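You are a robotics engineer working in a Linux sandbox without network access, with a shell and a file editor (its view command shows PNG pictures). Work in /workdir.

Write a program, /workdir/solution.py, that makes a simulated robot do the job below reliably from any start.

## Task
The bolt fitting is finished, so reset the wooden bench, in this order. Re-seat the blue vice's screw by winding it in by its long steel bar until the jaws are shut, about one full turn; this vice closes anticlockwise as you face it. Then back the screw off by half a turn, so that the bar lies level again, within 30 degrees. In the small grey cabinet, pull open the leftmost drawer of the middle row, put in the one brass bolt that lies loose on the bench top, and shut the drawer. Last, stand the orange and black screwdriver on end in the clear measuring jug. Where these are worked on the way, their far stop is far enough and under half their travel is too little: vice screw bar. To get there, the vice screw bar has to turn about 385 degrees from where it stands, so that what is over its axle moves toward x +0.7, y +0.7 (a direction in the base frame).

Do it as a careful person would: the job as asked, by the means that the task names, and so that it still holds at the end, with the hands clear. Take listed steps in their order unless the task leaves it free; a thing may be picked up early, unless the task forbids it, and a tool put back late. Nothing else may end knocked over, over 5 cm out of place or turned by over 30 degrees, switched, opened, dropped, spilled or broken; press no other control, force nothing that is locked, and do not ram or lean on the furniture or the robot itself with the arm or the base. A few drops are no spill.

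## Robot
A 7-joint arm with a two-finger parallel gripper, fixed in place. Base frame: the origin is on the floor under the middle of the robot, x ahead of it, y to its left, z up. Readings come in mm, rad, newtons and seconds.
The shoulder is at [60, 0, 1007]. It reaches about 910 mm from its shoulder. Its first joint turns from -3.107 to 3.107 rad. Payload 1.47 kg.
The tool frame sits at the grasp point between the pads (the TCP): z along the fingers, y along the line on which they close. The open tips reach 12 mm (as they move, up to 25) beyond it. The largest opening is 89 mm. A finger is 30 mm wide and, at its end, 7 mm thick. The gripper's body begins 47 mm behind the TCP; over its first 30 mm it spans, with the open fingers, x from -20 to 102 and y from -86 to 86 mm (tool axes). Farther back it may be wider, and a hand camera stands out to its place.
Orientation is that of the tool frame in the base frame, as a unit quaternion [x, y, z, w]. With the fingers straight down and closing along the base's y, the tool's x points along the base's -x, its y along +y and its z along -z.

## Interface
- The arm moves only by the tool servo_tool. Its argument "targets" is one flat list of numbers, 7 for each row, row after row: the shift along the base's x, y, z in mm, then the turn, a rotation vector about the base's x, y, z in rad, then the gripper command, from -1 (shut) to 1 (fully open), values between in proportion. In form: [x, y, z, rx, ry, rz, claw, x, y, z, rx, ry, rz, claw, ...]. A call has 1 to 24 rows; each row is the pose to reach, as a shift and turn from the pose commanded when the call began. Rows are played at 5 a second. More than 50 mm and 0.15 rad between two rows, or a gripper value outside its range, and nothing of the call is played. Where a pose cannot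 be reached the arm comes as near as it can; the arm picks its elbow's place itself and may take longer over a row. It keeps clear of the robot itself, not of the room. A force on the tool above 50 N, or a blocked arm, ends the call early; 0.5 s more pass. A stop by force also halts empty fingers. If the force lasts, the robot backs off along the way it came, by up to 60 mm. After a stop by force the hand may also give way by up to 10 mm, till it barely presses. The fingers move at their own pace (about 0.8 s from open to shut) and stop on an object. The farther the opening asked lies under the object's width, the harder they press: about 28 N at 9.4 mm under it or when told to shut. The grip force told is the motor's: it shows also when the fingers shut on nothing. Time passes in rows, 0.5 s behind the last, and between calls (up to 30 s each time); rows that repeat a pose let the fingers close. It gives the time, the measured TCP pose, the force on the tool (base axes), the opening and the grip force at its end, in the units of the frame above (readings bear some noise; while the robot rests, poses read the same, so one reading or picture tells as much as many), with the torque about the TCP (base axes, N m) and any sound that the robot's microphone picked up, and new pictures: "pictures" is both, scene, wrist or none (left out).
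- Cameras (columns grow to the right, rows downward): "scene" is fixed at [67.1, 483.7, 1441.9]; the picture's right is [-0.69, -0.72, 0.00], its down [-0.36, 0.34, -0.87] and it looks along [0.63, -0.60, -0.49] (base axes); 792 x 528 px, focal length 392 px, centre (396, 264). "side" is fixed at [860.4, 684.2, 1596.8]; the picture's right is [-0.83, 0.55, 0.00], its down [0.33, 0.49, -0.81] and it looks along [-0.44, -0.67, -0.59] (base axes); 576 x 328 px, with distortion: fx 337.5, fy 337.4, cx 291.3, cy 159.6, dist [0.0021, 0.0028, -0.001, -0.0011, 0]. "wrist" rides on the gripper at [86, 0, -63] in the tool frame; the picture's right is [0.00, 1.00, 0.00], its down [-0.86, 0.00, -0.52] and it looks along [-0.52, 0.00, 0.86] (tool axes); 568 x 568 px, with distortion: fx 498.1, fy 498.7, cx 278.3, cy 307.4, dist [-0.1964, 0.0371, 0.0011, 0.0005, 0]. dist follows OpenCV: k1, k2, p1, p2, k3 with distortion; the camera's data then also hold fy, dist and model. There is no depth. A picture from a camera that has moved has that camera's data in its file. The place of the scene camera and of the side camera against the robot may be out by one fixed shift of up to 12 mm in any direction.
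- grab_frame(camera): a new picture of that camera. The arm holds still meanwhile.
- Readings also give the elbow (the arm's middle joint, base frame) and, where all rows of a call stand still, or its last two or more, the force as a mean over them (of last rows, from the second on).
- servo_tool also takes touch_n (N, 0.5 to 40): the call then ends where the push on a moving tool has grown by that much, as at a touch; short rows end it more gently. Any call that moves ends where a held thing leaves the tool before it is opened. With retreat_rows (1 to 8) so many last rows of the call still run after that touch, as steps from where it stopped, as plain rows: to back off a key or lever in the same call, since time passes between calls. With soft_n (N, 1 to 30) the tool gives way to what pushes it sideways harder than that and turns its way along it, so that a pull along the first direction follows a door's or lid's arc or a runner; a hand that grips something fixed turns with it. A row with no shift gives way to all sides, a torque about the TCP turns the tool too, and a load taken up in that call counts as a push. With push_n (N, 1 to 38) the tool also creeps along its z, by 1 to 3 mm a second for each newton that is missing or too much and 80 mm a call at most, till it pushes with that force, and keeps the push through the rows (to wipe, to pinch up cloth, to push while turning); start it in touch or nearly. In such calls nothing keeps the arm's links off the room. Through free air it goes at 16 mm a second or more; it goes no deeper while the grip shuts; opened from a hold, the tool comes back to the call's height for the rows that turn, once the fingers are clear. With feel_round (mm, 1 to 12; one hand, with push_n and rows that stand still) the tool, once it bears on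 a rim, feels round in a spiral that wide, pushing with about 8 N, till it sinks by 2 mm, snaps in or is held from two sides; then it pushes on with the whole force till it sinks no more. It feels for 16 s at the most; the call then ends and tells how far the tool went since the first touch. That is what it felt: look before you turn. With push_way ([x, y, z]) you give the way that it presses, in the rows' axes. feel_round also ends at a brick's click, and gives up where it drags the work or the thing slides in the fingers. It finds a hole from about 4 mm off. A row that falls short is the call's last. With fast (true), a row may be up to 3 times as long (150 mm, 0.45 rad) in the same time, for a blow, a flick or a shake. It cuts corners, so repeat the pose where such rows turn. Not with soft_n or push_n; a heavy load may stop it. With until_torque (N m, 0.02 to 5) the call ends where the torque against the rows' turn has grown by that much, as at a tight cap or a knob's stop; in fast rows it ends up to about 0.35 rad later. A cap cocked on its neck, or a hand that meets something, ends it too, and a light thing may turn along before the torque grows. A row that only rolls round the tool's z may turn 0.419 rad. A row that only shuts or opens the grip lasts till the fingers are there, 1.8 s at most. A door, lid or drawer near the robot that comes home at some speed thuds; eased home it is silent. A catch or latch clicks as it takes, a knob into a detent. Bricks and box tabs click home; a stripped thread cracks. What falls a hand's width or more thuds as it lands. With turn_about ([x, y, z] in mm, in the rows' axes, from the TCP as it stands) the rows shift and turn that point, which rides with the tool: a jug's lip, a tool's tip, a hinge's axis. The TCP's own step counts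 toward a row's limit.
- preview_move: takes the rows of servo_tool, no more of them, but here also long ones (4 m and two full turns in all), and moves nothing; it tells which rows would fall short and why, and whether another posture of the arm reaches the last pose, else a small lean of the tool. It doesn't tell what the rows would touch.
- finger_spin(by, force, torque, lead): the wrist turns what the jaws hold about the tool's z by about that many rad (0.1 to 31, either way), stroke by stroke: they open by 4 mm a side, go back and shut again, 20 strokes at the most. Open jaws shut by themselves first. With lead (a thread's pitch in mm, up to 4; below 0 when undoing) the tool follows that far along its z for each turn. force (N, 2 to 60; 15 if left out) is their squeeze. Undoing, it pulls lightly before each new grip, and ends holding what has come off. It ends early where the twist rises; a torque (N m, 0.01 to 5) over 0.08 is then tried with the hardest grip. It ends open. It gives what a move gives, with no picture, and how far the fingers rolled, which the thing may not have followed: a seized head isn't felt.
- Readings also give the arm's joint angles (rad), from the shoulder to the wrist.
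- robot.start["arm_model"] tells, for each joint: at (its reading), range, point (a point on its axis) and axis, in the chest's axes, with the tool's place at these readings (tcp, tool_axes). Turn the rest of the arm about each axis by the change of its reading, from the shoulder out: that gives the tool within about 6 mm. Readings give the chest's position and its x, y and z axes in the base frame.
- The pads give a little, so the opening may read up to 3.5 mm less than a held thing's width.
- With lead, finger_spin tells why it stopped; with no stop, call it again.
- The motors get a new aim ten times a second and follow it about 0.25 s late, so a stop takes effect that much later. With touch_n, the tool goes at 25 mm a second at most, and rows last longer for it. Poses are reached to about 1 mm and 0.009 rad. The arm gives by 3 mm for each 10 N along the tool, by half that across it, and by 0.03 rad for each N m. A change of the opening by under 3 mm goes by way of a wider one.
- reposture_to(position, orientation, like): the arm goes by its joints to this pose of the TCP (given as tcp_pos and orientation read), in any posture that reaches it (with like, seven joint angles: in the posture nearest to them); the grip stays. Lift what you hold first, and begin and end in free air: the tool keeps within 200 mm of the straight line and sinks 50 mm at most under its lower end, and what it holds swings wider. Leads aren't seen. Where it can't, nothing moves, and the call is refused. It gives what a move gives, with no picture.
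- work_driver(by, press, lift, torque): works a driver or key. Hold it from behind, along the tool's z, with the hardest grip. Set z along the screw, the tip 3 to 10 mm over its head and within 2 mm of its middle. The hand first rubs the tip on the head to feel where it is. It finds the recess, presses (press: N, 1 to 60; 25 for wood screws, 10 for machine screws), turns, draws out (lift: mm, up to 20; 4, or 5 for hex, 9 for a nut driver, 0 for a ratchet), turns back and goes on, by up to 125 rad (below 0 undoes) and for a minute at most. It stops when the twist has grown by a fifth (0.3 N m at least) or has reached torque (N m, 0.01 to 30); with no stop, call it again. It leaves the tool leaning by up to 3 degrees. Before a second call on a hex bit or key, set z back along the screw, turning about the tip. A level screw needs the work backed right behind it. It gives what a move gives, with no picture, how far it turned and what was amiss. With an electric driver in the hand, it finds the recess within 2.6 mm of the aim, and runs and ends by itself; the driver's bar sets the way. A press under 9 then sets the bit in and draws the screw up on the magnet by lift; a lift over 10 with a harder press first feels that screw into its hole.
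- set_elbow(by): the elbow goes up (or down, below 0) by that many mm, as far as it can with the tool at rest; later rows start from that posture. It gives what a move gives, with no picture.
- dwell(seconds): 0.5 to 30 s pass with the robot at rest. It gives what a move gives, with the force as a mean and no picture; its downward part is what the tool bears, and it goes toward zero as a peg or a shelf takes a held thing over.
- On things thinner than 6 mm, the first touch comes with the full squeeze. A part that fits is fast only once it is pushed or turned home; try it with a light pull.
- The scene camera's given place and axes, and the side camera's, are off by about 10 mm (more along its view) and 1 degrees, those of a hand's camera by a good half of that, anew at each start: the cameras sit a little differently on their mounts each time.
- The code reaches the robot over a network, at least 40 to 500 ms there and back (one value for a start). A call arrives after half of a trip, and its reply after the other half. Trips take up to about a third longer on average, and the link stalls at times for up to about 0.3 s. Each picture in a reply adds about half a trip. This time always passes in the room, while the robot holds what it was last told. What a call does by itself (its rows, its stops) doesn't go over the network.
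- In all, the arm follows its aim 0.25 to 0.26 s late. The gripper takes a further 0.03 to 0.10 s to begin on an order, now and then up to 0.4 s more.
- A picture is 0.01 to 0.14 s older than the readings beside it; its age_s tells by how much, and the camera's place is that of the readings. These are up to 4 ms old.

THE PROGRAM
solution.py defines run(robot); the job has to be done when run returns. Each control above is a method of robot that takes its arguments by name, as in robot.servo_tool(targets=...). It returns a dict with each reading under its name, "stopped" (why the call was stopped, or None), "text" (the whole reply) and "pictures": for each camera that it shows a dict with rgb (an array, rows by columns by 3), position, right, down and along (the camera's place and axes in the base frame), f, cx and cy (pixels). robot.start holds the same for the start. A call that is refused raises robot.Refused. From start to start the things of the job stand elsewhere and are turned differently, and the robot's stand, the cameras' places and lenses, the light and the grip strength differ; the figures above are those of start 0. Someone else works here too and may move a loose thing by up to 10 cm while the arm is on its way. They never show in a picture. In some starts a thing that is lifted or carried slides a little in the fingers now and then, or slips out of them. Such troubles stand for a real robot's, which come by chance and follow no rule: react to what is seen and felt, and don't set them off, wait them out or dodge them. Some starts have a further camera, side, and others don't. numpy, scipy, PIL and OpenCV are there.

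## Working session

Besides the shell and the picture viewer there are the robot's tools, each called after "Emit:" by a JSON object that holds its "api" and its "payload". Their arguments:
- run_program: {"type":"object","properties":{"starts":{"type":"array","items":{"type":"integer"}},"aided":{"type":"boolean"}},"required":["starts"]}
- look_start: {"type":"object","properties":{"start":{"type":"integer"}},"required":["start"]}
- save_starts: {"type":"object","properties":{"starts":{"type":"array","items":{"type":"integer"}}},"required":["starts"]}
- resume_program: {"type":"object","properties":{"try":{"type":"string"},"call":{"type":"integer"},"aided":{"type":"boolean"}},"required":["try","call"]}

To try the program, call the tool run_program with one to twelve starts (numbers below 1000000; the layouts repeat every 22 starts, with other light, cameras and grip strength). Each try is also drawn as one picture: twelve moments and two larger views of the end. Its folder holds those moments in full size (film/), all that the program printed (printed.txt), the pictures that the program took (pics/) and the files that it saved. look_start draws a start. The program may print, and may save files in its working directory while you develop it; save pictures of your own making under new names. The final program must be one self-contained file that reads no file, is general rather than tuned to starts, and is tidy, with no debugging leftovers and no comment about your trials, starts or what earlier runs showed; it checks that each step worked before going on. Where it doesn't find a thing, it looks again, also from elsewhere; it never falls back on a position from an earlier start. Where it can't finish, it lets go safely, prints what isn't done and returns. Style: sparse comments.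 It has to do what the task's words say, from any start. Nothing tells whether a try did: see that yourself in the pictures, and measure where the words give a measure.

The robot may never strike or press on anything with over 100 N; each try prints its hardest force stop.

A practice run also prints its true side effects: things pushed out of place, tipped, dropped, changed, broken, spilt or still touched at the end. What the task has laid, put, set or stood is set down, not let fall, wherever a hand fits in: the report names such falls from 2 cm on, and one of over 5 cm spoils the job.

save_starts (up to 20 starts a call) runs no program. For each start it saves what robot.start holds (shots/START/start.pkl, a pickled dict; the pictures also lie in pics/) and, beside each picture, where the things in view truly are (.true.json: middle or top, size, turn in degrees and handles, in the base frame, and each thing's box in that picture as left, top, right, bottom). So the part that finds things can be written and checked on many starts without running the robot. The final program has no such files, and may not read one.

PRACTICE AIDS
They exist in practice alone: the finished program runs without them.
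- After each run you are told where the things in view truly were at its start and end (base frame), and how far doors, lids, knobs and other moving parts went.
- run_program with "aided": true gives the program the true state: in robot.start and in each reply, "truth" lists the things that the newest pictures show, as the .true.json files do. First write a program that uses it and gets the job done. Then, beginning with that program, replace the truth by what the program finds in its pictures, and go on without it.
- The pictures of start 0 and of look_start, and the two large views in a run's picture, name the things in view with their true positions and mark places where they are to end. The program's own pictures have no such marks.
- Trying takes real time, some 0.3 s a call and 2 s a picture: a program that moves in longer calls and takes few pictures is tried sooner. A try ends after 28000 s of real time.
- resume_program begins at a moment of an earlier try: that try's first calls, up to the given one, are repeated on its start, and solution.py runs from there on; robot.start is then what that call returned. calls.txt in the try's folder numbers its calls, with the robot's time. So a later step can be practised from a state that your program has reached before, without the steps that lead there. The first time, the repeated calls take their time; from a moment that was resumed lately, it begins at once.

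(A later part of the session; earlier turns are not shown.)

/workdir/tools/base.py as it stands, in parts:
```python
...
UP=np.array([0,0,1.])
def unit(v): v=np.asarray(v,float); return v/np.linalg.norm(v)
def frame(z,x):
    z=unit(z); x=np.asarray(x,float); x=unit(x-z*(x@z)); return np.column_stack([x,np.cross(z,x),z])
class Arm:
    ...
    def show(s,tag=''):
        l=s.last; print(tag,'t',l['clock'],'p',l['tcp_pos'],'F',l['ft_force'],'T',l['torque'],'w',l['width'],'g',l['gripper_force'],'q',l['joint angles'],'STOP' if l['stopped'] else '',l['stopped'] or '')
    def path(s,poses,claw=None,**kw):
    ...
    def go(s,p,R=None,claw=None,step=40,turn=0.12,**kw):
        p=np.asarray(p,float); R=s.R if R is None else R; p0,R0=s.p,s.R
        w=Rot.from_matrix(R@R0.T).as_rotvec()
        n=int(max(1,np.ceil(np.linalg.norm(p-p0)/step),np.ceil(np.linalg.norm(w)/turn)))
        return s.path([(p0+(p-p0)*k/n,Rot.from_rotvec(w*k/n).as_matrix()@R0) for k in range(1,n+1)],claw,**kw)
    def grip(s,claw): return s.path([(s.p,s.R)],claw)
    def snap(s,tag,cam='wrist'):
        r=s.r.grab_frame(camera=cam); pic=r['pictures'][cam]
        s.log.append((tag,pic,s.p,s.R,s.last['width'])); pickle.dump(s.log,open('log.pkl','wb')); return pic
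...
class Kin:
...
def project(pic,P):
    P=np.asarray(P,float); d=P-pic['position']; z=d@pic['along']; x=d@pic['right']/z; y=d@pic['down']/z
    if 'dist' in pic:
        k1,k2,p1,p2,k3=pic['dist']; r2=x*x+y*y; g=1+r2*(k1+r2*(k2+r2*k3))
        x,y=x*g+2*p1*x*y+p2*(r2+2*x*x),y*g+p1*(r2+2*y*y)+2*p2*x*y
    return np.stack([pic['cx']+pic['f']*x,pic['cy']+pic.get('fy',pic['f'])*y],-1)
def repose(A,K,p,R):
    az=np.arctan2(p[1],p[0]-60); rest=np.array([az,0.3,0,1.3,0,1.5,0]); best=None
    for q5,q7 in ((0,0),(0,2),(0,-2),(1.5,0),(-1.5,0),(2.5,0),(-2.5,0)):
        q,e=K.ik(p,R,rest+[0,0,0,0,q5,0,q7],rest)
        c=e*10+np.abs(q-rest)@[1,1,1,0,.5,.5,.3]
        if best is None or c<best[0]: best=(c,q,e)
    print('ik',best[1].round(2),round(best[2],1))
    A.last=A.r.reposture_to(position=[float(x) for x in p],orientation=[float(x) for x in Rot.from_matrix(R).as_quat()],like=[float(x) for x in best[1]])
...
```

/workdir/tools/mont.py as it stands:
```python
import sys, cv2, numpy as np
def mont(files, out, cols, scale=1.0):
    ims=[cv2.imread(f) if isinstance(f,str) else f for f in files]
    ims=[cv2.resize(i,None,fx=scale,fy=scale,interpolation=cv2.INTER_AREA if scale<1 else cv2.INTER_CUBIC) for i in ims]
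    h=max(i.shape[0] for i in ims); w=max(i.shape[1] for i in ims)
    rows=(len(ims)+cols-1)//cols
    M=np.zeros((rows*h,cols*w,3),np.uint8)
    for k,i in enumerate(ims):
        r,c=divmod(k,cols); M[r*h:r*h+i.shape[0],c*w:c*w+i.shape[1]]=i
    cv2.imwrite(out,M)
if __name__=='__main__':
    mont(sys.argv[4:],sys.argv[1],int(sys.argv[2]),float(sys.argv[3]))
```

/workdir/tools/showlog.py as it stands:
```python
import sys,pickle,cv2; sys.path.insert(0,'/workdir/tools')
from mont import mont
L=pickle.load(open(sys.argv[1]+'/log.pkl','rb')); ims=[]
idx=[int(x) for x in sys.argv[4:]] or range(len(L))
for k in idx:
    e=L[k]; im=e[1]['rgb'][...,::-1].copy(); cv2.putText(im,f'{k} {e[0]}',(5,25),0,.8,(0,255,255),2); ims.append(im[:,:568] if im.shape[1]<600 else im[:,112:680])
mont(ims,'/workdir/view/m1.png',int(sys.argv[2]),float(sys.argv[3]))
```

Emit:
{"api": "resume_program", "payload": {"try": "005_start0", "call": 50}}

```text
start 0: the program ran to its end; ended at 192 s after 65 calls; force stops 0; side effects: none; picture: runs/007_start0/film.png
truly, at the start (base frame, mm): vice screw bar middle [602.0, 303.0, 886.0], turned to 385.0 degrees (shut 0.0, open 200.0); middle left small parts cabinet drawer middle [706.0, -330.0, 977.0], slid to 0.0 (shut 0.0, open 125.0); brass bolt middle [597.0, -3.0, 844.0], turned -45.0 degrees; middle left small parts cabinet drawer inside top [707.0, -331.0, 949.0], turned -135.0 degrees; cross screwdriver middle [395.0, -165.0, 855.0], turned -61.0 degrees; measuring jug middle [725.0, -74.0, 912.0], turned -45.0 degrees
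truly, at the end (base frame, mm): vice screw bar middle [606.0, 299.0, 886.0], turned to -0.0 degrees (shut 0.0, open 200.0); middle left small parts cabinet drawer middle [618.0, -242.0, 977.0], slid to 124.8 (shut 0.0, open 125.0); brass bolt middle [597.0, -3.0, 844.0], turned -45.0 degrees; middle left small parts cabinet drawer inside top [619.0, -243.0, 949.0], turned -135.0 degrees; cross screwdriver middle [395.0, -165.0, 855.0], turned -61.0 degrees; measuring jug middle [725.0, -74.0, 912.0], turned -45.0 degrees; brass bolt middle [624.0, -232.0, 953.0], turned -47.0 degrees; brass bolt middle [604.0, -252.0, 953.0], turned -47.0 degrees; top left small parts cabinet drawer middle [706.0, -330.0, 1074.0], slid to 0.1 (shut 0.0, open 125.0); top second small parts cabinet drawer middle [638.0, -399.0, 1074.0], slid to 0.0 (shut 0.0, open 125.0); middle second small parts cabinet drawer middle [638.0, -399.0, 977.0], slid to 0.0 (shut 0.0, open 125.0); bottom left small parts cabinet drawer middle [706.0, -330.0, 880.0], slid to 0.0 (shut 0.0, open 125.0); top third small parts cabinet drawer middle [569.0, -468.0, 1074.0], slid to 0.0 (shut 0.0, open 125.0); bottom second small parts cabinet drawer middle [638.0, -399.0, 880.0], slid to 0.0 (shut 0.0, open 125.0); middle third small parts cabinet drawer middle [569.0, -468.0, 977.0], slid to 0.0 (shut 0.0, open 125.0); blank brass plaque middle [707.0, -331.0, 853.0], turned -45.0 degrees
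truly, parts that move: vice screw bar turns from 0 (shut) to 200 (open) degrees: 385 at the start, -0 to 385 on the way, -0 at the end; middle left small parts cabinet drawer slides from 0 (shut) to 125 (open) mm: 0 at the start, 0 to 124.8 on the way, 124.8 at the end; top left small parts cabinet drawer slides from 0 (shut) to 125 (open) mm: 0 at the start, 0 to 0.1 on the way, 0.1 at the end; top second small parts cabinet drawer slides from 0 (shut) to 125 (open) mm: 0 at the start, 0 to 0 on the way, 0 at the end; middle second small parts cabinet drawer slides from 0 (shut) to 125 (open) mm: 0 at the start, 0 to 0 on the way, 0 at the end; top third small parts cabinet drawer slides from 0 (shut) to 125 (open) mm: 0 at the start, 0 to 0 on the way, 0 at the end; middle third small parts cabinet drawer slides from 0 (shut) to 125 (open) mm: 0 at the start, 0 to 0 on the way, 0 at the end; bottom left small parts cabinet drawer slides from 0 (shut) to 125 (open) mm: 0 at the start, 0 to 0 on the way, 0 at the end
ik [-0.42  0.45  0.05  1.   -0.02  1.69 -1.86] 0.1
130 352 -374 0 [ 351.5 -372.7   24.3] True [-0.2, -1.3, -0.1] [-0.01, 0.06, 0.0] -1.859
120 352 -374 0 [ 353.  -373.2   25. ] True [0.5, -0.1, 0.6] [0.02, 0.05, -0.03] -1.7
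120 360 -374 0 [ 359.3 -372.6   22.7] True [0.8, 0.3, 1.3] [-0.01, 0.08, 0.02] -1.689
110 358 -374 0 [ 359.4 -375.6   24.1] True [-0.4, 0.5, -0.4] [0.04, -0.01, -0.01] -1.532
110 364 -374 0 [ 362.5 -376.1   72.7] True [-0.2, 0.6, -0.6] [-0.01, 0.01, 0.02] -1.538
90 364 -374 0 [ 360.7 -373.2   73.8] True [-1.4, 1.8, 0.4] [-0.03, -0.06, -0.01] -1.189
90 358 -374 0 [ 357.3 -372.6   24.5] True [0.8, 1.6, 0.0] [0.01, 0.01, 0.03] -1.189
90 345 -374 0 [ 346.6 -372.1   28. ] True [-0.1, 0.4, 1.0] [-0.01, 0.0, -0.01] -1.173
90 335 -374 0 [ 334.  -373.1   35.9] True [0.9, -1.1, 1.2] [0.07, 0.0, 0.01] -1.164
90 345 -374 -10 [ 345.3 -375.    16.9] True [0.5, -0.1, 0.6] [-0.01, -0.02, 0.03] -1.22
90 335 -374 -15 [ 334.4 -373.3   27.3] True [0.0, 0.0, -0.1] [-0.03, 0.02, -0.02] -1.215
90 370 -374 8 [ 371.3 -373.6   28.9] True [0.0, -0.3, -0.6] [0.02, 0.0, 0.01] -1.145
90 375 -374 0 [ 365.5 -374.    83.3] True [0.2, -0.9, 1.9] [-0.03, -0.06, -0.02] -1.196
```

```bash
cd /workdir; cat > tools/ortho.py <<'E'
import sys; sys.path.insert(0,'/workdir/tools')
from base import *; from mont import mont
import json,glob
def truth(i):
    th={}
    for f in sorted(glob.glob(f'/workdir/shots/{i}/pics/*.true.json')):
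        for t in json.load(open(f))['things']:
            if t['name']=='brass bolt' and t['centre'][2]>900: continue
            th[t['name']]=t
    v=th['vice screw bar']; a=unit(v['axis']); l=np.cross(UP,a); o=np.array(v['pivot'],float); o[2]=0
    return th,a,l,o
def plane(pic,o,u,v,ur,vr,res,grid=None):
    U,V=np.meshgrid(np.arange(*ur,res),np.arange(*vr,res))
    uv=project(pic,o+U[...,None]*u+V[...,None]*v).astype(np.float32)
    im=cv2.remap(np.ascontiguousarray(pic['rgb'][...,::-1]),uv[...,0],uv[...,1],cv2.INTER_CUBIC)
    if grid:
        for g in range(int(np.ceil(ur[0]/grid))*grid,int(ur[1]),grid):
            x=int(round((g-ur[0])/res)); im[::4,min(x,im.shape[1]-1)]=(0,255,0); cv2.putText(im,str(g),(x+2,12),0,.4,(0,255,255))
        for g in range(int(np.ceil(vr[0]/grid))*grid,int(vr[1]),grid):
            y=int(round((g-vr[0])/res)); im[min(y,im.shape[0]-1),::4]=(0,255,0); cv2.putText(im,str(g),(2,y-2),0,.4,(0,255,255))
    return im
E
python3 - <<'E'
import sys; sys.path.insert(0,'/workdir/tools')
from ortho import *
ims=[]
for i in (0,10,8):
    s=pickle.load(open(f'shots/{i}/start.pkl','rb')); th,a,l,o=truth(i)
    for z in (1200,):
        ims.append(plane(s['pictures']['scene'],o+UP*z,-l,-a,(-200,300),(-700,-200),1.2,50))
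s=pickle.load(open(f'shots/0/start.pkl','rb')); th,a,l,o=truth(0)
def ray(pic,u,v): return unit(pic['along']+pic['right']*(u-pic['cx'])/pic['f']+pic['down']*(v-pic['cy'])/pic['f'])
def tri(obs):
    A=0;b=0
    for pic,u,v in obs:
        d=ray(pic,u,v); M=np.eye(3)-np.outer(d,d); A=A+M; b=b+M@pic['position']
    p=np.linalg.solve(A,b)-o; return np.round([p@a,p@l,p[2]])
sc,sd=s['pictures']['scene'],s['pictures']['side']
print('shade bottom',tri([(sc,333,163),(sd,125,140)]),'shade top',tri([(sc,333,113),(sd,92,100)]),'base',tri([(sc,352,248),(sd,87,235)]))
L=pickle.load(open('runs/003_start0/log.pkl','rb')); print([e[0] for e in L])
ims=[plane(L[7][1],o+a*432,-l,-UP,(280,620),(-1160,-820),.6,50),
 plane(L[8][1],o+UP*945,-l,-a,(-130,130),(-200,60),.46,20),
 plane(L[10][1],o-a*16,-l,-UP,(-130,130),(-1000,-740),.46,20),
 plane(L[0][1],o+UP*840,-l,-a,(50,600),(-550,0),.97,50),
 plane(L[4][1],o+UP*843,-l,-a,(100,300),(-370,-170),.35,20),
 plane(L[0][1],o+UP*855,-l,-a,(370,590),(-280,-60),.39,20)]
mont(ims,'view/m1.png',3)
E
```

```text
shade bottom [ 378.  -82. 1196.] shade top [ 421.  -81. 1294.] base [610. -75. 850.]
['top', 'top', 'top', 'jug', 'bolt', 'drw', 'drw2', 'x', 'vicetop', 'vicefront', 'vicefront2', 'vicefront2', 'vicefront2']
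```

View /workdir/view/m1.png

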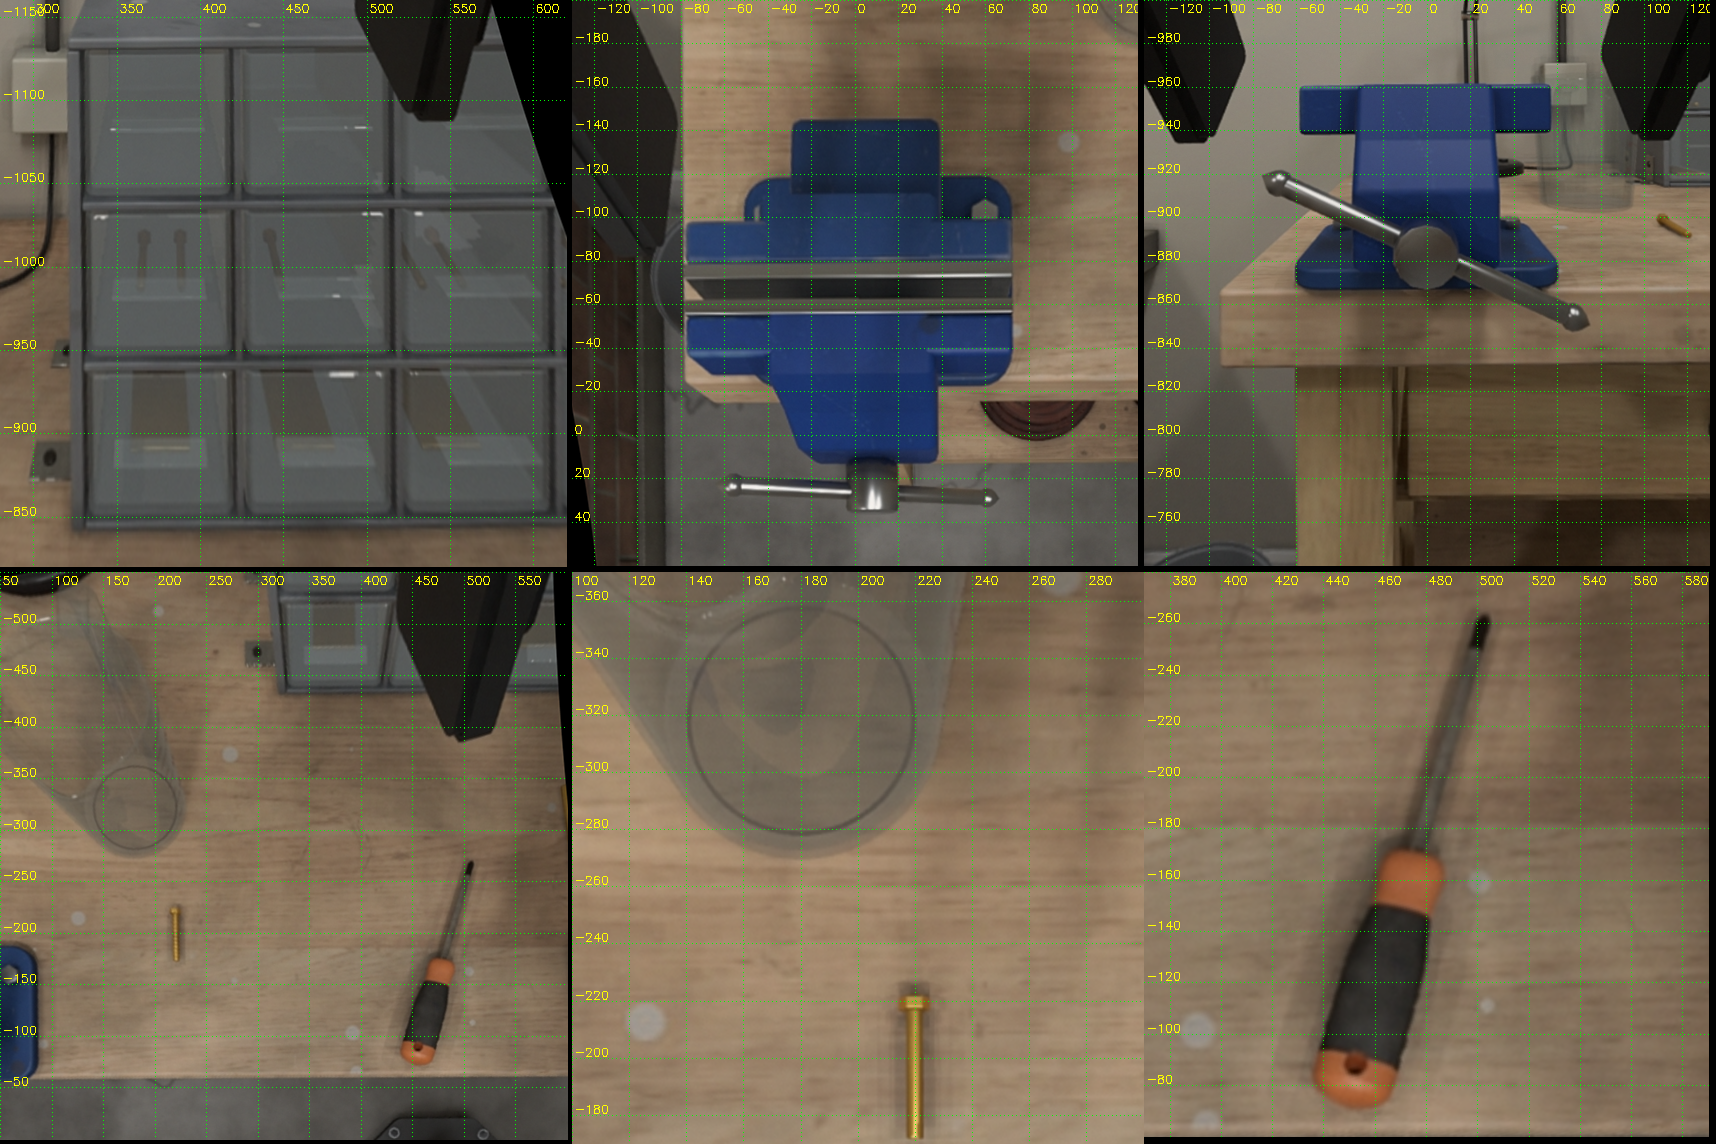

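```bash
cd /workdir; cat tools/base.py > solution.py; cat >> solution.py <<'E'
def run(robot):
    A=Arm(robot); a=unit([1,-1,0]); l=np.cross(UP,a); o=np.array([613.3,291.8,0]); B=lambda x,y,z:o+a*x+l*y+UP*z
    K=Kin(robot.start)
    def rel(p): d=p-o; return np.round([d@a,d@l,d[2]],1)
    A.go(B(300,-374,1120)); A.grip(-0.3)
    R=frame(-UP,-a)
    repose(A,K,B(194,-219,1100),R); A.go(B(194,-219,900),R); A.snap('pre')
    A.go(B(194,-219,855),R,touch_n=3); A.show('bench'); print(rel(A.p))
    A.go(A.p+UP*0.8,R); A.grip(-1); A.show('grip'); A.snap('grip')
    A.go(B(194,-219,1090),R); A.snap('lift')
    A.go(B(342,-374,1090),R); A.go(B(342,-374,1020),R); A.snap('over')
    A.go(B(342,-374,970),R,touch_n=3); print(rel(A.p)); A.snap('down'); A.grip(-0.72); A.show('rel'); A.snap('rel')
    A.go(B(342,-374,1090),R); A.snap('up'); A.grip(-1)
    A.go(B(230,-374,1090),R)
    t=np.radians(35); R=frame(a*np.cos(t)-UP*np.sin(t),-UP)
    A.go(B(250,-374,1030),R); A.show('push0'); A.snap('push0')
    A.go(B(450,-374,1030),R,touch_n=7); A.show('pushed'); print(rel(A.p)); A.snap('pushed')
    A.go(B(300,-374,1100),R); A.grip(0.4)
    d=np.array([np.cos(np.radians(-61)),np.sin(np.radians(-61)),0]); h=np.array([368,-115,855.])
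    t=np.radians(35); R=frame(-UP*np.cos(t)+d*np.sin(t),d)
    g=h-R[:,2]*5+UP*10
    repose(A,K,g+UP*150,R); A.snap('sd0'); A.go(g+UP*50,R); A.snap('sd1'); A.go(g,R,touch_n=3); A.show('sd'); A.grip(-1); A.show('sdgrip'); A.snap('sdgrip')
    tip=R.T@(np.array([395,-165,855.])+d*102-A.p); ax=R.T@d
    A.go(g+UP*300,R); A.snap('sdlift')
    hh=unit(a+l*0.5); R2=frame(-UP*np.sin(t)+hh*np.cos(t),-UP); print(R2@ax)
    J=B(321,-179,847)
    repose(A,K,J+UP*170-hh*150-R2@tip,R2); A.show('up'); A.snap('upright'); A.snap('upright','side')
    A.go(J+UP*170-R2@tip,R2); A.snap('above'); A.go(J+UP*40-R2@tip,R2,touch_n=3); A.snap('in')
    A.go(J-UP*15-R2@tip,R2,touch_n=2); A.show('floor'); print(rel(A.p+A.R@tip)); A.snap('floor'); A.snap('floor','side')
    A.grip(0.3); A.snap('open'); A.go(A.p-R2[:,2]*100,R2); A.snap('away'); A.snap('away','side'); A.snap('away','scene')
E
```

```text
(no output)
```

Emit:
{"api": "resume_program", "payload": {"try": "005_start0", "call": 50}}

```text
start 0: the program crashed; ended at 137 s after 38 calls; force stops 0; side effects: screwdriver is still touched; picture: runs/008_start0/film.png
truly, at the start (base frame, mm): vice screw bar middle [602.0, 303.0, 886.0], turned to 385.0 degrees (shut 0.0, open 200.0); middle left small parts cabinet drawer middle [706.0, -330.0, 977.0], slid to 0.0 (shut 0.0, open 125.0); brass bolt middle [597.0, -3.0, 844.0], turned -45.0 degrees; middle left small parts cabinet drawer inside top [707.0, -331.0, 949.0], turned -135.0 degrees; cross screwdriver middle [395.0, -165.0, 855.0], turned -61.0 degrees; measuring jug middle [725.0, -74.0, 912.0], turned -45.0 degrees
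truly, at the end (base frame, mm): vice screw bar middle [606.0, 299.0, 886.0], turned to -0.0 degrees (shut 0.0, open 200.0); middle left small parts cabinet drawer middle [706.0, -330.0, 977.0], slid to -0.0 (shut 0.0, open 125.0); brass bolt middle [680.0, -301.0, 953.0], turned -46.0 degrees; middle left small parts cabinet drawer inside top [707.0, -331.0, 949.0], turned -135.0 degrees; cross screwdriver middle [395.0, -164.0, 1153.0], turned -60.0 degrees; measuring jug middle [725.0, -74.0, 912.0], turned -45.0 degrees; top second small parts cabinet drawer middle [638.0, -399.0, 1074.0], slid to 0.0 (shut 0.0, open 125.0); orange oilstone middle [218.0, -331.0, 859.0], turned -41.0 degrees; blank brass plaque middle [388.0, -359.0, 841.0], turned -37.0 degrees; top left small parts cabinet drawer middle [706.0, -330.0, 1074.0], slid to 0.0 (shut 0.0, open 125.0); top third small parts cabinet drawer middle [569.0, -468.0, 1074.0], slid to 0.0 (shut 0.0, open 125.0); middle second small parts cabinet drawer middle [638.0, -399.0, 977.0], slid to 0.0 (shut 0.0, open 125.0)
truly, parts that move: vice screw bar turns from 0 (shut) to 200 (open) degrees: 385 at the start, -0 to 385 on the way, -0 at the end; middle left small parts cabinet drawer slides from 0 (shut) to 125 (open) mm: 0 at the start, 0 to 120.7 on the way, -0 at the end; top left small parts cabinet drawer slides from 0 (shut) to 125 (open) mm: 0 at the start, 0 to 0 on the way, 0 at the end; top second small parts cabinet drawer slides from 0 (shut) to 125 (open) mm: 0 at the start, 0 to 0 on the way, 0 at the end; middle second small parts cabinet drawer slides from 0 (shut) to 125 (open) mm: 0 at the start, 0 to 0 on the way, 0 at the end; top third small parts cabinet drawer slides from 0 (shut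) to 125 (open) mm: 0 at the start, 0 to 0 on the way, 0 at the end; middle third small parts cabinet drawer slides from 0 (shut) to 125 (open) mm: 0 at the start, 0 to 0 on the way, 0 at the end; bottom left small parts cabinet drawer slides from 0 (shut) to 125 (open) mm: 0 at the start, 0 to 0 on the way, 0 at the end
.2 q [-0.045, 0.33, 0.049, 1.922, -0.021, 0.894, -2.342] STOP stopped in row 2: the force on the tool changed by as much as was asked; the commanded pose now lies on the row's line, as far along as the tool got
[ 193.9 -220.1  864.9]
grip t 92.8 p [593.8, -0.5, 865.8] F [0.6, 0.4, -1.3] T [0.02, 0.0, 0.02] w 5.2 g 26.6 q [-0.051, 0.323, 0.051, 1.93, -0.014, 0.885, -2.356]  
[ 342.8 -372.9  998.3]
rel t 103.3 p [591.2, -214.1, 999.0] F [-1.0, 0.5, 3.3] T [0.08, -0.07, -0.01] w 11.4 g 0.0 q [-0.339, 0.337, -0.058, 1.517, 0.028, 1.29, -2.754]  
push0 t 110.8 p [526.0, -150.3, 1030.3] F [0.6, -0.5, 0.1] T [-0.03, 0.07, -0.01] w 0.0 g 22.9 q [-0.644, -0.375, 0.361, 2.512, -1.211, 0.321, -1.553]  
pushed t 118.5 p [633.0, -258.5, 1029.2] F [-0.7, 0.2, -0.4] T [-0.01, -0.01, -0.01] w 0.0 g 22.3 q [-0.723, 0.112, 0.316, 2.04, -1.388, 0.332, -1.571] STOP stopped in row 5: the force on the tool changed by as much as was asked; the commanded pose now lies on the row's line, as far along as the tool got
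[ 403.1 -375.2 1029.2]
ik [-0.43 -0.9   0.31  2.76 -0.29  0.87  1.02] 0.2
sd t 132.0 p [364.9, -115.1, 869.6] F [-0.3, 0.0, 0.2] T [0.03, 0.02, 0.0] w 61.6 g 0.0 q [-0.691, -0.644, 0.583, 3.025, -0.454, 0.316, 1.328]  
sdgrip t 133.4 p [365.0, -114.9, 869.7] F [1.0, -0.5, -0.9] T [0.01, 0.03, 0.0] w 33.2 g 27.7 q [-0.689, -0.646, 0.583, 3.026, -0.454, 0.316, 1.326]  
[-1.17004748e-16 -5.89627250e-18 -1.00000000e+00]
ik [ 0.57 -0.12 -0.24  1.78  2.34 -0.8   1.01] 0.0
Traceback (most recent call last):
  File "solution.py", line 113, in run
    repose(A,K,J+UP*170-hh*150-R2@tip,R2); A.show('up'); A.snap('upright'); A.snap('upright','side')
    ~~~~~~^^^^^^^^^^^^^^^^^^^^^^^^^^^^^^^
  File "solution.py", line 83, in repose
    A.last=A.r.reposture_to(position=[float(x) for x in p],orientation=[float(x) for x in Rot.from_matrix(R).as_quat()],like=[float(x) for x in best[1]])
           ~~~~~~~~~~~~~~~~^^^^^^^^^^^^^^^^^^^^^^^^^^^^^^^^^^^^^^^^^^^^^^^^^^^^^^^^^^^^^^^^^^^^^^^^^^^^^^^^^^^^^^^^^^^^^^^^^^^^^^^^^^^^^^^^^^^^^^^^^^^^^^
Refused: it found no way there; nothing moved
```

```bash
cd /workdir; python3 tools/showlog.py runs/008_start0 5 0.6 0 1 3 4 6 8 9 10 11 12; cp view/m1.png view/m2.png; tail -3 runs/008_start0/calls.txt; cat tools/base.py > solution.py; cat >> solution.py <<'E'
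def run(robot):
    A=Arm(robot); A.claw=-1; a=unit([1,-1,0]); l=np.cross(UP,a); o=np.array([613.3,291.8,0]); B=lambda x,y,z:o+a*x+l*y+UP*z
    def rel(p): d=p-o; return np.round([d@a,d@l,d[2]],1)
    d=np.array([np.cos(np.radians(-61)),np.sin(np.radians(-61)),0]); t=np.radians(35); R=A.R
    tip=R.T@(np.array([395,-164,1153.])+d*102-A.p); ax=R.T@d
    hh=unit(a+l*0.5); R2=frame(-UP*np.sin(t)+hh*np.cos(t),-UP); print(R2@ax)
    J=B(321,-179,847)
    R1=frame(-UP*np.sin(t)+d*np.cos(t),-UP)
    A.go(J+UP*170-hh*150-R2@tip,R); A.show('a')
    Rm=frame(-UP*np.cos(t)+hh*np.sin(t),hh)
    A.go(A.p,Rm); A.show('b')
    A.go(A.p,R2); A.show('up'); A.snap('upright'); A.snap('upright','side')
    A.go(J+UP*170-R2@tip,R2); A.snap('above'); A.go(J+UP*40-R2@tip,R2,touch_n=3); A.snap('in')
    A.go(J-UP*15-R2@tip,R2,touch_n=2); A.show('floor'); print(rel(A.p+A.R@tip)); A.snap('floor'); A.snap('floor','side')
    A.grip(0.3); A.snap('open'); A.go(A.p-R2[:,2]*100,R2); A.snap('away'); A.snap('away','side'); A.snap('away','scene')
E
```

```text
85 133.6 s grab_frame
86 136.2 s servo_tool
87 136.4 s grab_frame
```

View /workdir/view/m2.png

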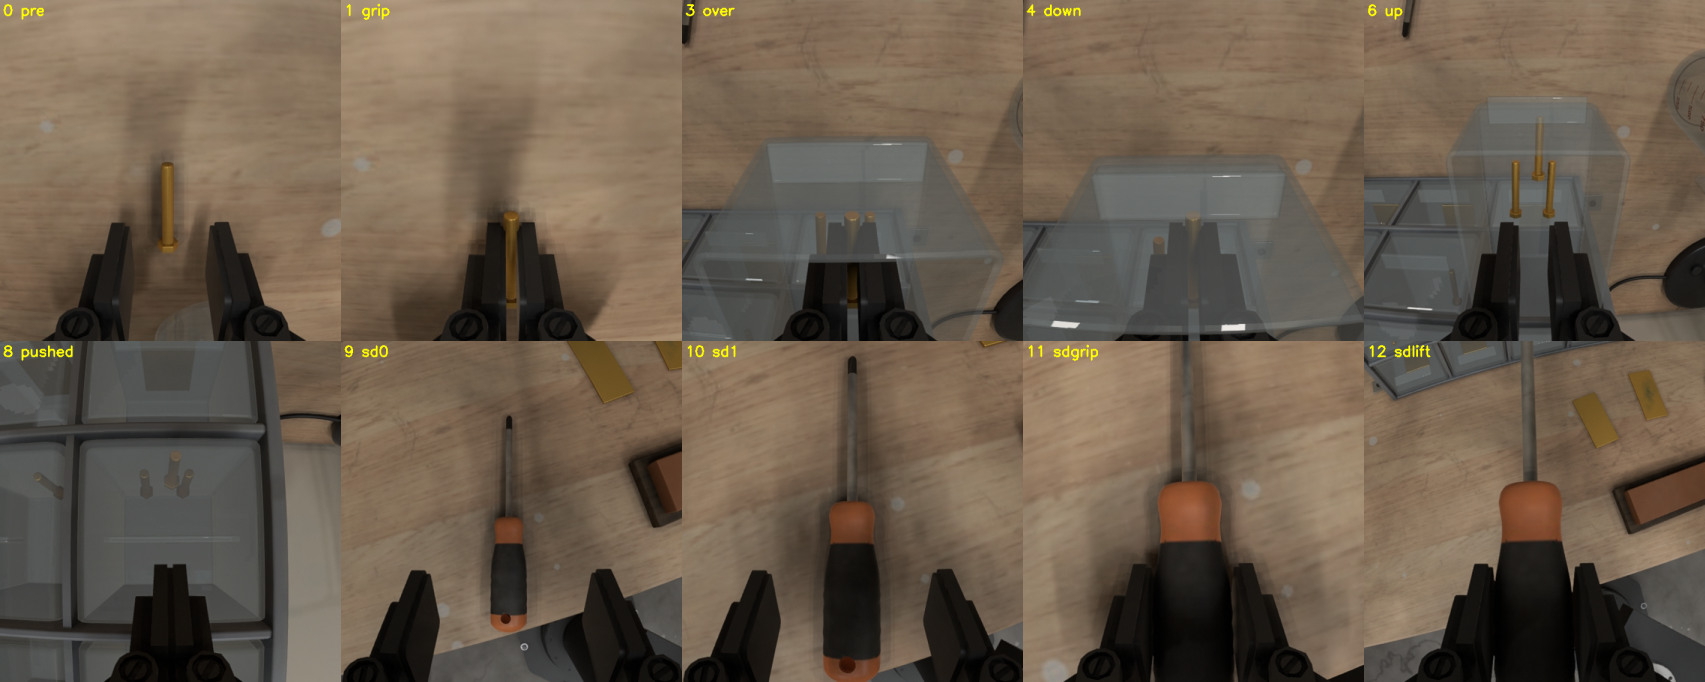

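Emit:
{"api": "resume_program", "payload": {"try": "008_start0", "call": 87}}

```text
start 0: the program ran to its end; ended at 168 s after 19 calls; force stops 0; side effects: none; picture: runs/009_start0/film.png
truly, at the start (base frame, mm): vice screw bar middle [602.0, 303.0, 886.0], turned to 385.0 degrees (shut 0.0, open 200.0); middle left small parts cabinet drawer middle [706.0, -330.0, 977.0], slid to 0.0 (shut 0.0, open 125.0); brass bolt middle [597.0, -3.0, 844.0], turned -45.0 degrees; middle left small parts cabinet drawer inside top [707.0, -331.0, 949.0], turned -135.0 degrees; cross screwdriver middle [395.0, -165.0, 855.0], turned -61.0 degrees; measuring jug middle [725.0, -74.0, 912.0], turned -45.0 degrees
truly, at the end (base frame, mm): vice screw bar middle [606.0, 299.0, 886.0], turned to -0.0 degrees (shut 0.0, open 200.0); middle left small parts cabinet drawer middle [706.0, -330.0, 977.0], slid to -0.0 (shut 0.0, open 125.0); cross screwdriver middle [706.0, -51.0, 929.0], turned -32.0 degrees; measuring jug middle [725.0, -74.0, 912.0], turned -45.0 degrees; top left small parts cabinet drawer middle [706.0, -330.0, 1074.0], slid to 0.0 (shut 0.0, open 125.0); vice jaw middle [659.0, 246.0, 910.0], slid to -0.0 (shut 0.0, open 80.0); bottom left small parts cabinet drawer middle [706.0, -330.0, 880.0], slid to 0.0 (shut 0.0, open 125.0); top second small parts cabinet drawer middle [638.0, -399.0, 1074.0], slid to 0.0 (shut 0.0, open 125.0); desk lamp middle [918.0, -126.0, 1068.0], turned -135.0 degrees; left finishing bench drawer middle [651.0, -108.0, 701.0], slid to 0.0 (shut 0.0, open 425.0); blank brass plaque middle [707.0, -331.0, 853.0], turned -45.0 degrees; middle second small parts cabinet drawer middle [638.0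, -399.0, 977.0], slid to 0.0 (shut 0.0, open 125.0); desk lamp switch middle [936.0, -210.0, 862.0], slid to -0.0 (shut 0.0, open 2.0); bottom second small parts cabinet drawer middle [638.0, -399.0, 880.0], slid to 0.0 (shut 0.0, open 125.0); blank brass plaque middle [639.0, -400.0, 853.0], turned -45.0 degrees; top third small parts cabinet drawer middle [569.0, -468.0, 1074.0], slid to 0.0 (shut 0.0, open 125.0)
truly, parts that move: vice screw bar turns from 0 (shut) to 200 (open) degrees: 385 at the start, -0 to 385 on the way, -0 at the end; middle left small parts cabinet drawer slides from 0 (shut) to 125 (open) mm: 0 at the start, 0 to 120.7 on the way, -0 at the end; top left small parts cabinet drawer slides from 0 (shut) to 125 (open) mm: 0 at the start, 0 to 0 on the way, 0 at the end; top second small parts cabinet drawer slides from 0 (shut) to 125 (open) mm: 0 at the start, 0 to 0 on the way, 0 at the end; middle second small parts cabinet drawer slides from 0 (shut) to 125 (open) mm: 0 at the start, 0 to 0 on the way, 0 at the end; top third small parts cabinet drawer slides from 0 (shut) to 125 (open) mm: 0 at the start, 0 to 0 on the way, 0 at the end; middle third small parts cabinet drawer slides from 0 (shut) to 125 (open) mm: 0 at the start, 0 to 0 on the way, 0 at the end; bottom left small parts cabinet drawer slides from 0 (shut) to 125 (open) mm: 0 at the start, 0 to 0 on the way, 0 at the end
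[-7.83046074e-03  7.66186242e-04 -9.99969048e-01]
a t 139.1 p [564.1, -3.7, 1178.8] F [-0.9, -0.1, -1.3] T [0.05, 0.01, 0.02] w 33.4 g 28.2 q [-0.588, -0.106, 0.778, 1.676, -0.513, 1.363, 1.326]  
b t 141.3 p [562.0, -4.7, 1178.2] F [0.2, 0.1, -1.5] T [0.01, 0.05, 0.0] w 33.4 g 27.8 q [-0.38, -0.353, 0.372, 2.005, -0.077, 0.89, 0.353]  
up t 148.5 p [562.0, -5.0, 1178.1] F [0.6, -0.7, -0.7] T [0.02, 0.01, 0.0] w 33.4 g 27.4 q [0.103, -0.469, -0.044, 2.299, -0.735, 0.492, -2.258]  
floor t 161.6 p [704.5, -55.8, 1004.4] F [1.3, -0.3, -0.3] T [-0.01, -0.06, 0.01] w 33.4 g 27.4 q [0.145, 0.215, -0.323, 1.979, -1.487, 0.086, -1.513] STOP stopped in row 2: the force on the tool changed by as much as was asked; the commanded pose now lies on the row's line, as far along as the tool got
[ 322.6 -177.8  843.6]
```

```bash
cd /workdir; python3 tools/showlog.py runs/009_start0 4 0.75 0 2 3 4 5 6 7 8
```

```text
(no output)
```

View /workdir/view/m1.png

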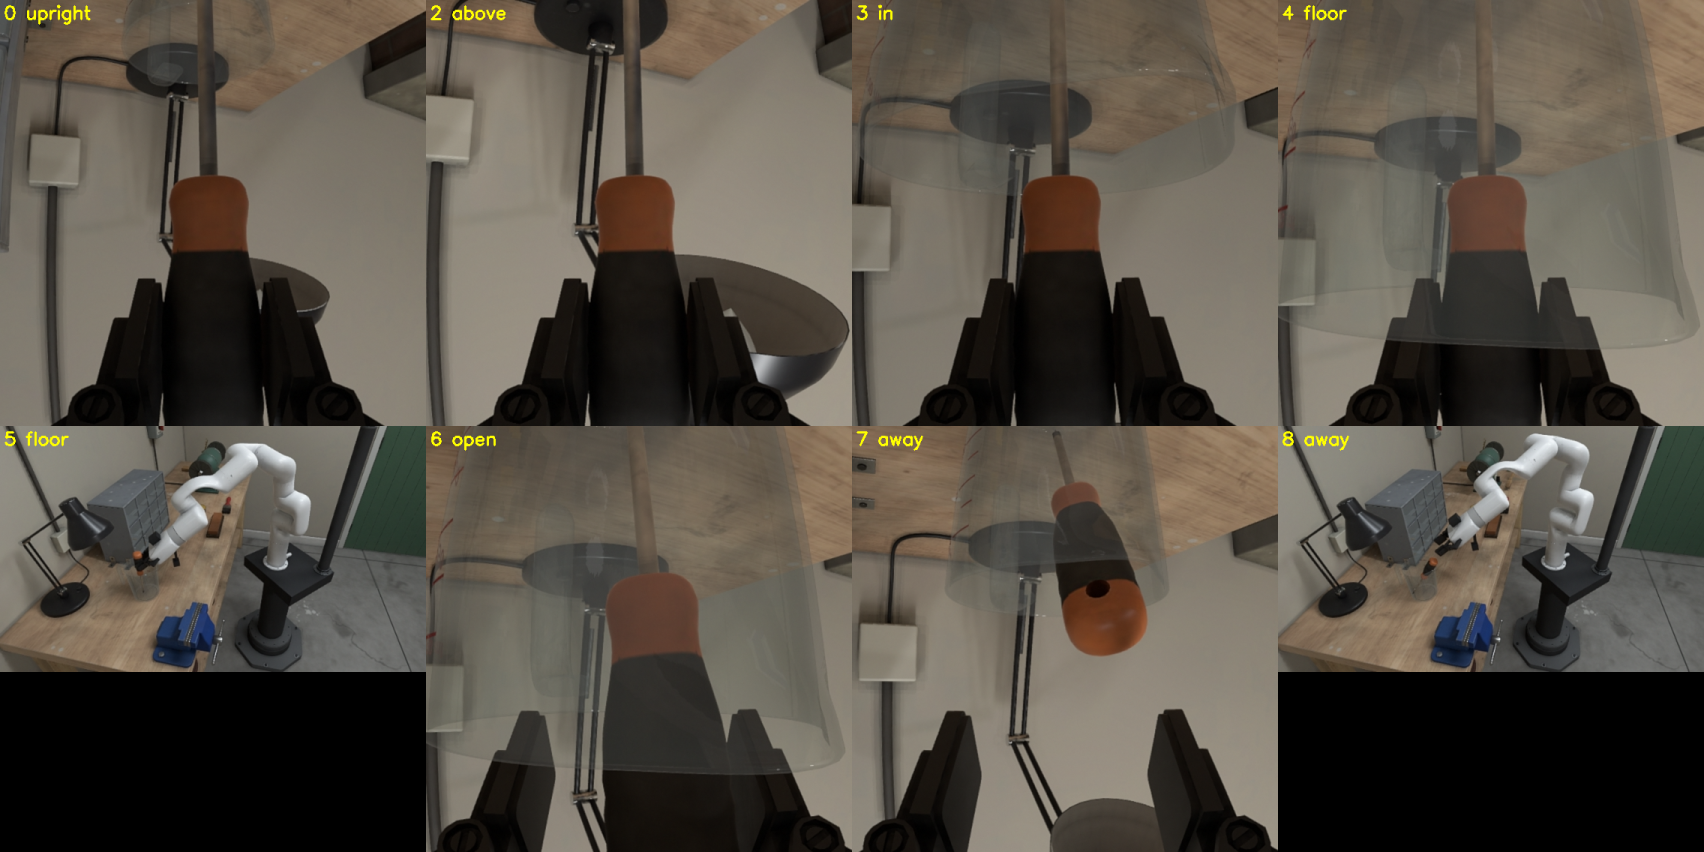

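```bash
cd /workdir; sed -n '95,106p' runs/009_start0/calls.txt | tr '\n' ';'; cat tools/base.py > solution.py; cat >> solution.py <<'E'
def run(robot):
    A=Arm(robot); A.claw=-1; a=unit([1,-1,0]); l=np.cross(UP,a); o=np.array([613.3,291.8,0]); B=lambda x,y,z:o+a*x+l*y+UP*z
    hh=unit(a+l*0.5); tip=B(322.6,-177.8,844.5)
    Q=Rot.from_rotvec(np.cross(UP,-hh)*np.radians(14)).as_matrix()
    A.go(tip+Q@(A.p-tip),Q@A.R,turn=0.03); A.show('lean'); A.snap('lean')
    A.grip(0.1); A.snap('open'); A.go(A.p-A.R[:,2]*60+UP*20,step=10); A.snap('away')
    for k in range(3):
        robot.dwell(seconds=10); A.snap('later')
E
```

```text
95 152.1 s grab_frame;96 158.2 s servo_tool;97 158.5 s grab_frame;98 161.6 s servo_tool;99 161.8 s grab_frame;100 162.3 s grab_frame;101 164.5 s servo_tool;102 164.8 s grab_frame;103 166.3 s servo_tool;104 166.6 s grab_frame;105 167.1 s grab_frame;106 167.5 s grab_frame;
```

Emit:
{"api": "resume_program", "payload": {"try": "009_start0", "call": 100}}

```text
start 0: the program ran to its end; ended at 204 s after 12 calls; force stops 0; side effects: none; picture: runs/010_start0/film.png
truly, at the start (base frame, mm): vice screw bar middle [602.0, 303.0, 886.0], turned to 385.0 degrees (shut 0.0, open 200.0); middle left small parts cabinet drawer middle [706.0, -330.0, 977.0], slid to 0.0 (shut 0.0, open 125.0); brass bolt middle [597.0, -3.0, 844.0], turned -45.0 degrees; middle left small parts cabinet drawer inside top [707.0, -331.0, 949.0], turned -135.0 degrees; cross screwdriver middle [395.0, -165.0, 855.0], turned -61.0 degrees; measuring jug middle [725.0, -74.0, 912.0], turned -45.0 degrees
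truly, at the end (base frame, mm): vice screw bar middle [606.0, 299.0, 886.0], turned to -0.0 degrees (shut 0.0, open 200.0); middle left small parts cabinet drawer middle [706.0, -330.0, 977.0], slid to -0.0 (shut 0.0, open 125.0); cross screwdriver middle [704.0, -56.0, 929.0], turned -29.0 degrees; measuring jug middle [723.0, -75.0, 912.0], turned -47.0 degrees; vice jaw middle [659.0, 246.0, 910.0], slid to -0.0 (shut 0.0, open 80.0); top left small parts cabinet drawer middle [706.0, -330.0, 1074.0], slid to 0.0 (shut 0.0, open 125.0); left finishing bench drawer middle [651.0, -108.0, 701.0], slid to 0.0 (shut 0.0, open 425.0); bottom left small parts cabinet drawer middle [706.0, -330.0, 880.0], slid to 0.0 (shut 0.0, open 125.0); desk lamp middle [918.0, -126.0, 1068.0], turned -135.0 degrees; top second small parts cabinet drawer middle [638.0, -399.0, 1074.0], slid to 0.0 (shut 0.0, open 125.0); middle second small parts cabinet drawer middle [638.0, -399.0, 977.0], slid to 0.0 (shut 0.0, open 125.0); bottom second small parts cabinet drawer middle [638.0, -399.0, 880.0], slid to 0.0 (shut 0.0, open 125.0); desk lamp switch middle [936.0, -210.0, 862.0], slid to -0.0 (shut 0.0, open 2.0); top third small parts cabinet drawer middle [569.0, -468.0, 1074.0], slid to 0.0 (shut 0.0, open 125.0); middle third small parts cabinet drawer middle [569.0, -468.0, 977.0], slid to 0.0 (shut 0.0, open 125.0); blank brass plaque middle [388.0, -359.0, 841.0], turned -37.0 degrees
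truly, parts that move: vice screw bar turns from 0 (shut) to 200 (open) degrees: 385 at the start, -0 to 385 on the way, -0 at the end; middle left small parts cabinet drawer slides from 0 (shut) to 125 (open) mm: 0 at the start, 0 to 0 on the way, -0 at the end; top second small parts cabinet drawer slides from 0 (shut) to 125 (open) mm: 0 at the start, 0 to 0 on the way, 0 at the end; top left small parts cabinet drawer slides from 0 (shut) to 125 (open) mm: 0 at the start, 0 to 0 on the way, 0 at the end; top third small parts cabinet drawer slides from 0 (shut) to 125 (open) mm: 0 at the start, 0 to 0 on the way, 0 at the end; middle second small parts cabinet drawer slides from 0 (shut) to 125 (open) mm: 0 at the start, 0 to 0 on the way, 0 at the end; vice jaw slides from 0 (shut) to 80 (open) mm: -0 at the start, -0 to -0 on the way, -0 at the end; bottom left small parts cabinet drawer slides from 0 (shut) to 125 (open) mm: 0 at the start, 0 to 0 on the way, 0 at the end
lean t 165.3 p [667.3, -43.9, 998.2] F [0.9, -0.3, 2.7] T [-0.03, 0.08, 0.01] w 33.0 g 27.3 q [0.173, 0.094, -0.227, 2.138, -2.386, 0.363, -0.604]
```

```bash
cd /workdir; python3 tools/showlog.py runs/010_start0 4 0.6 0 1 2 3
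```

```text
(no output)
```

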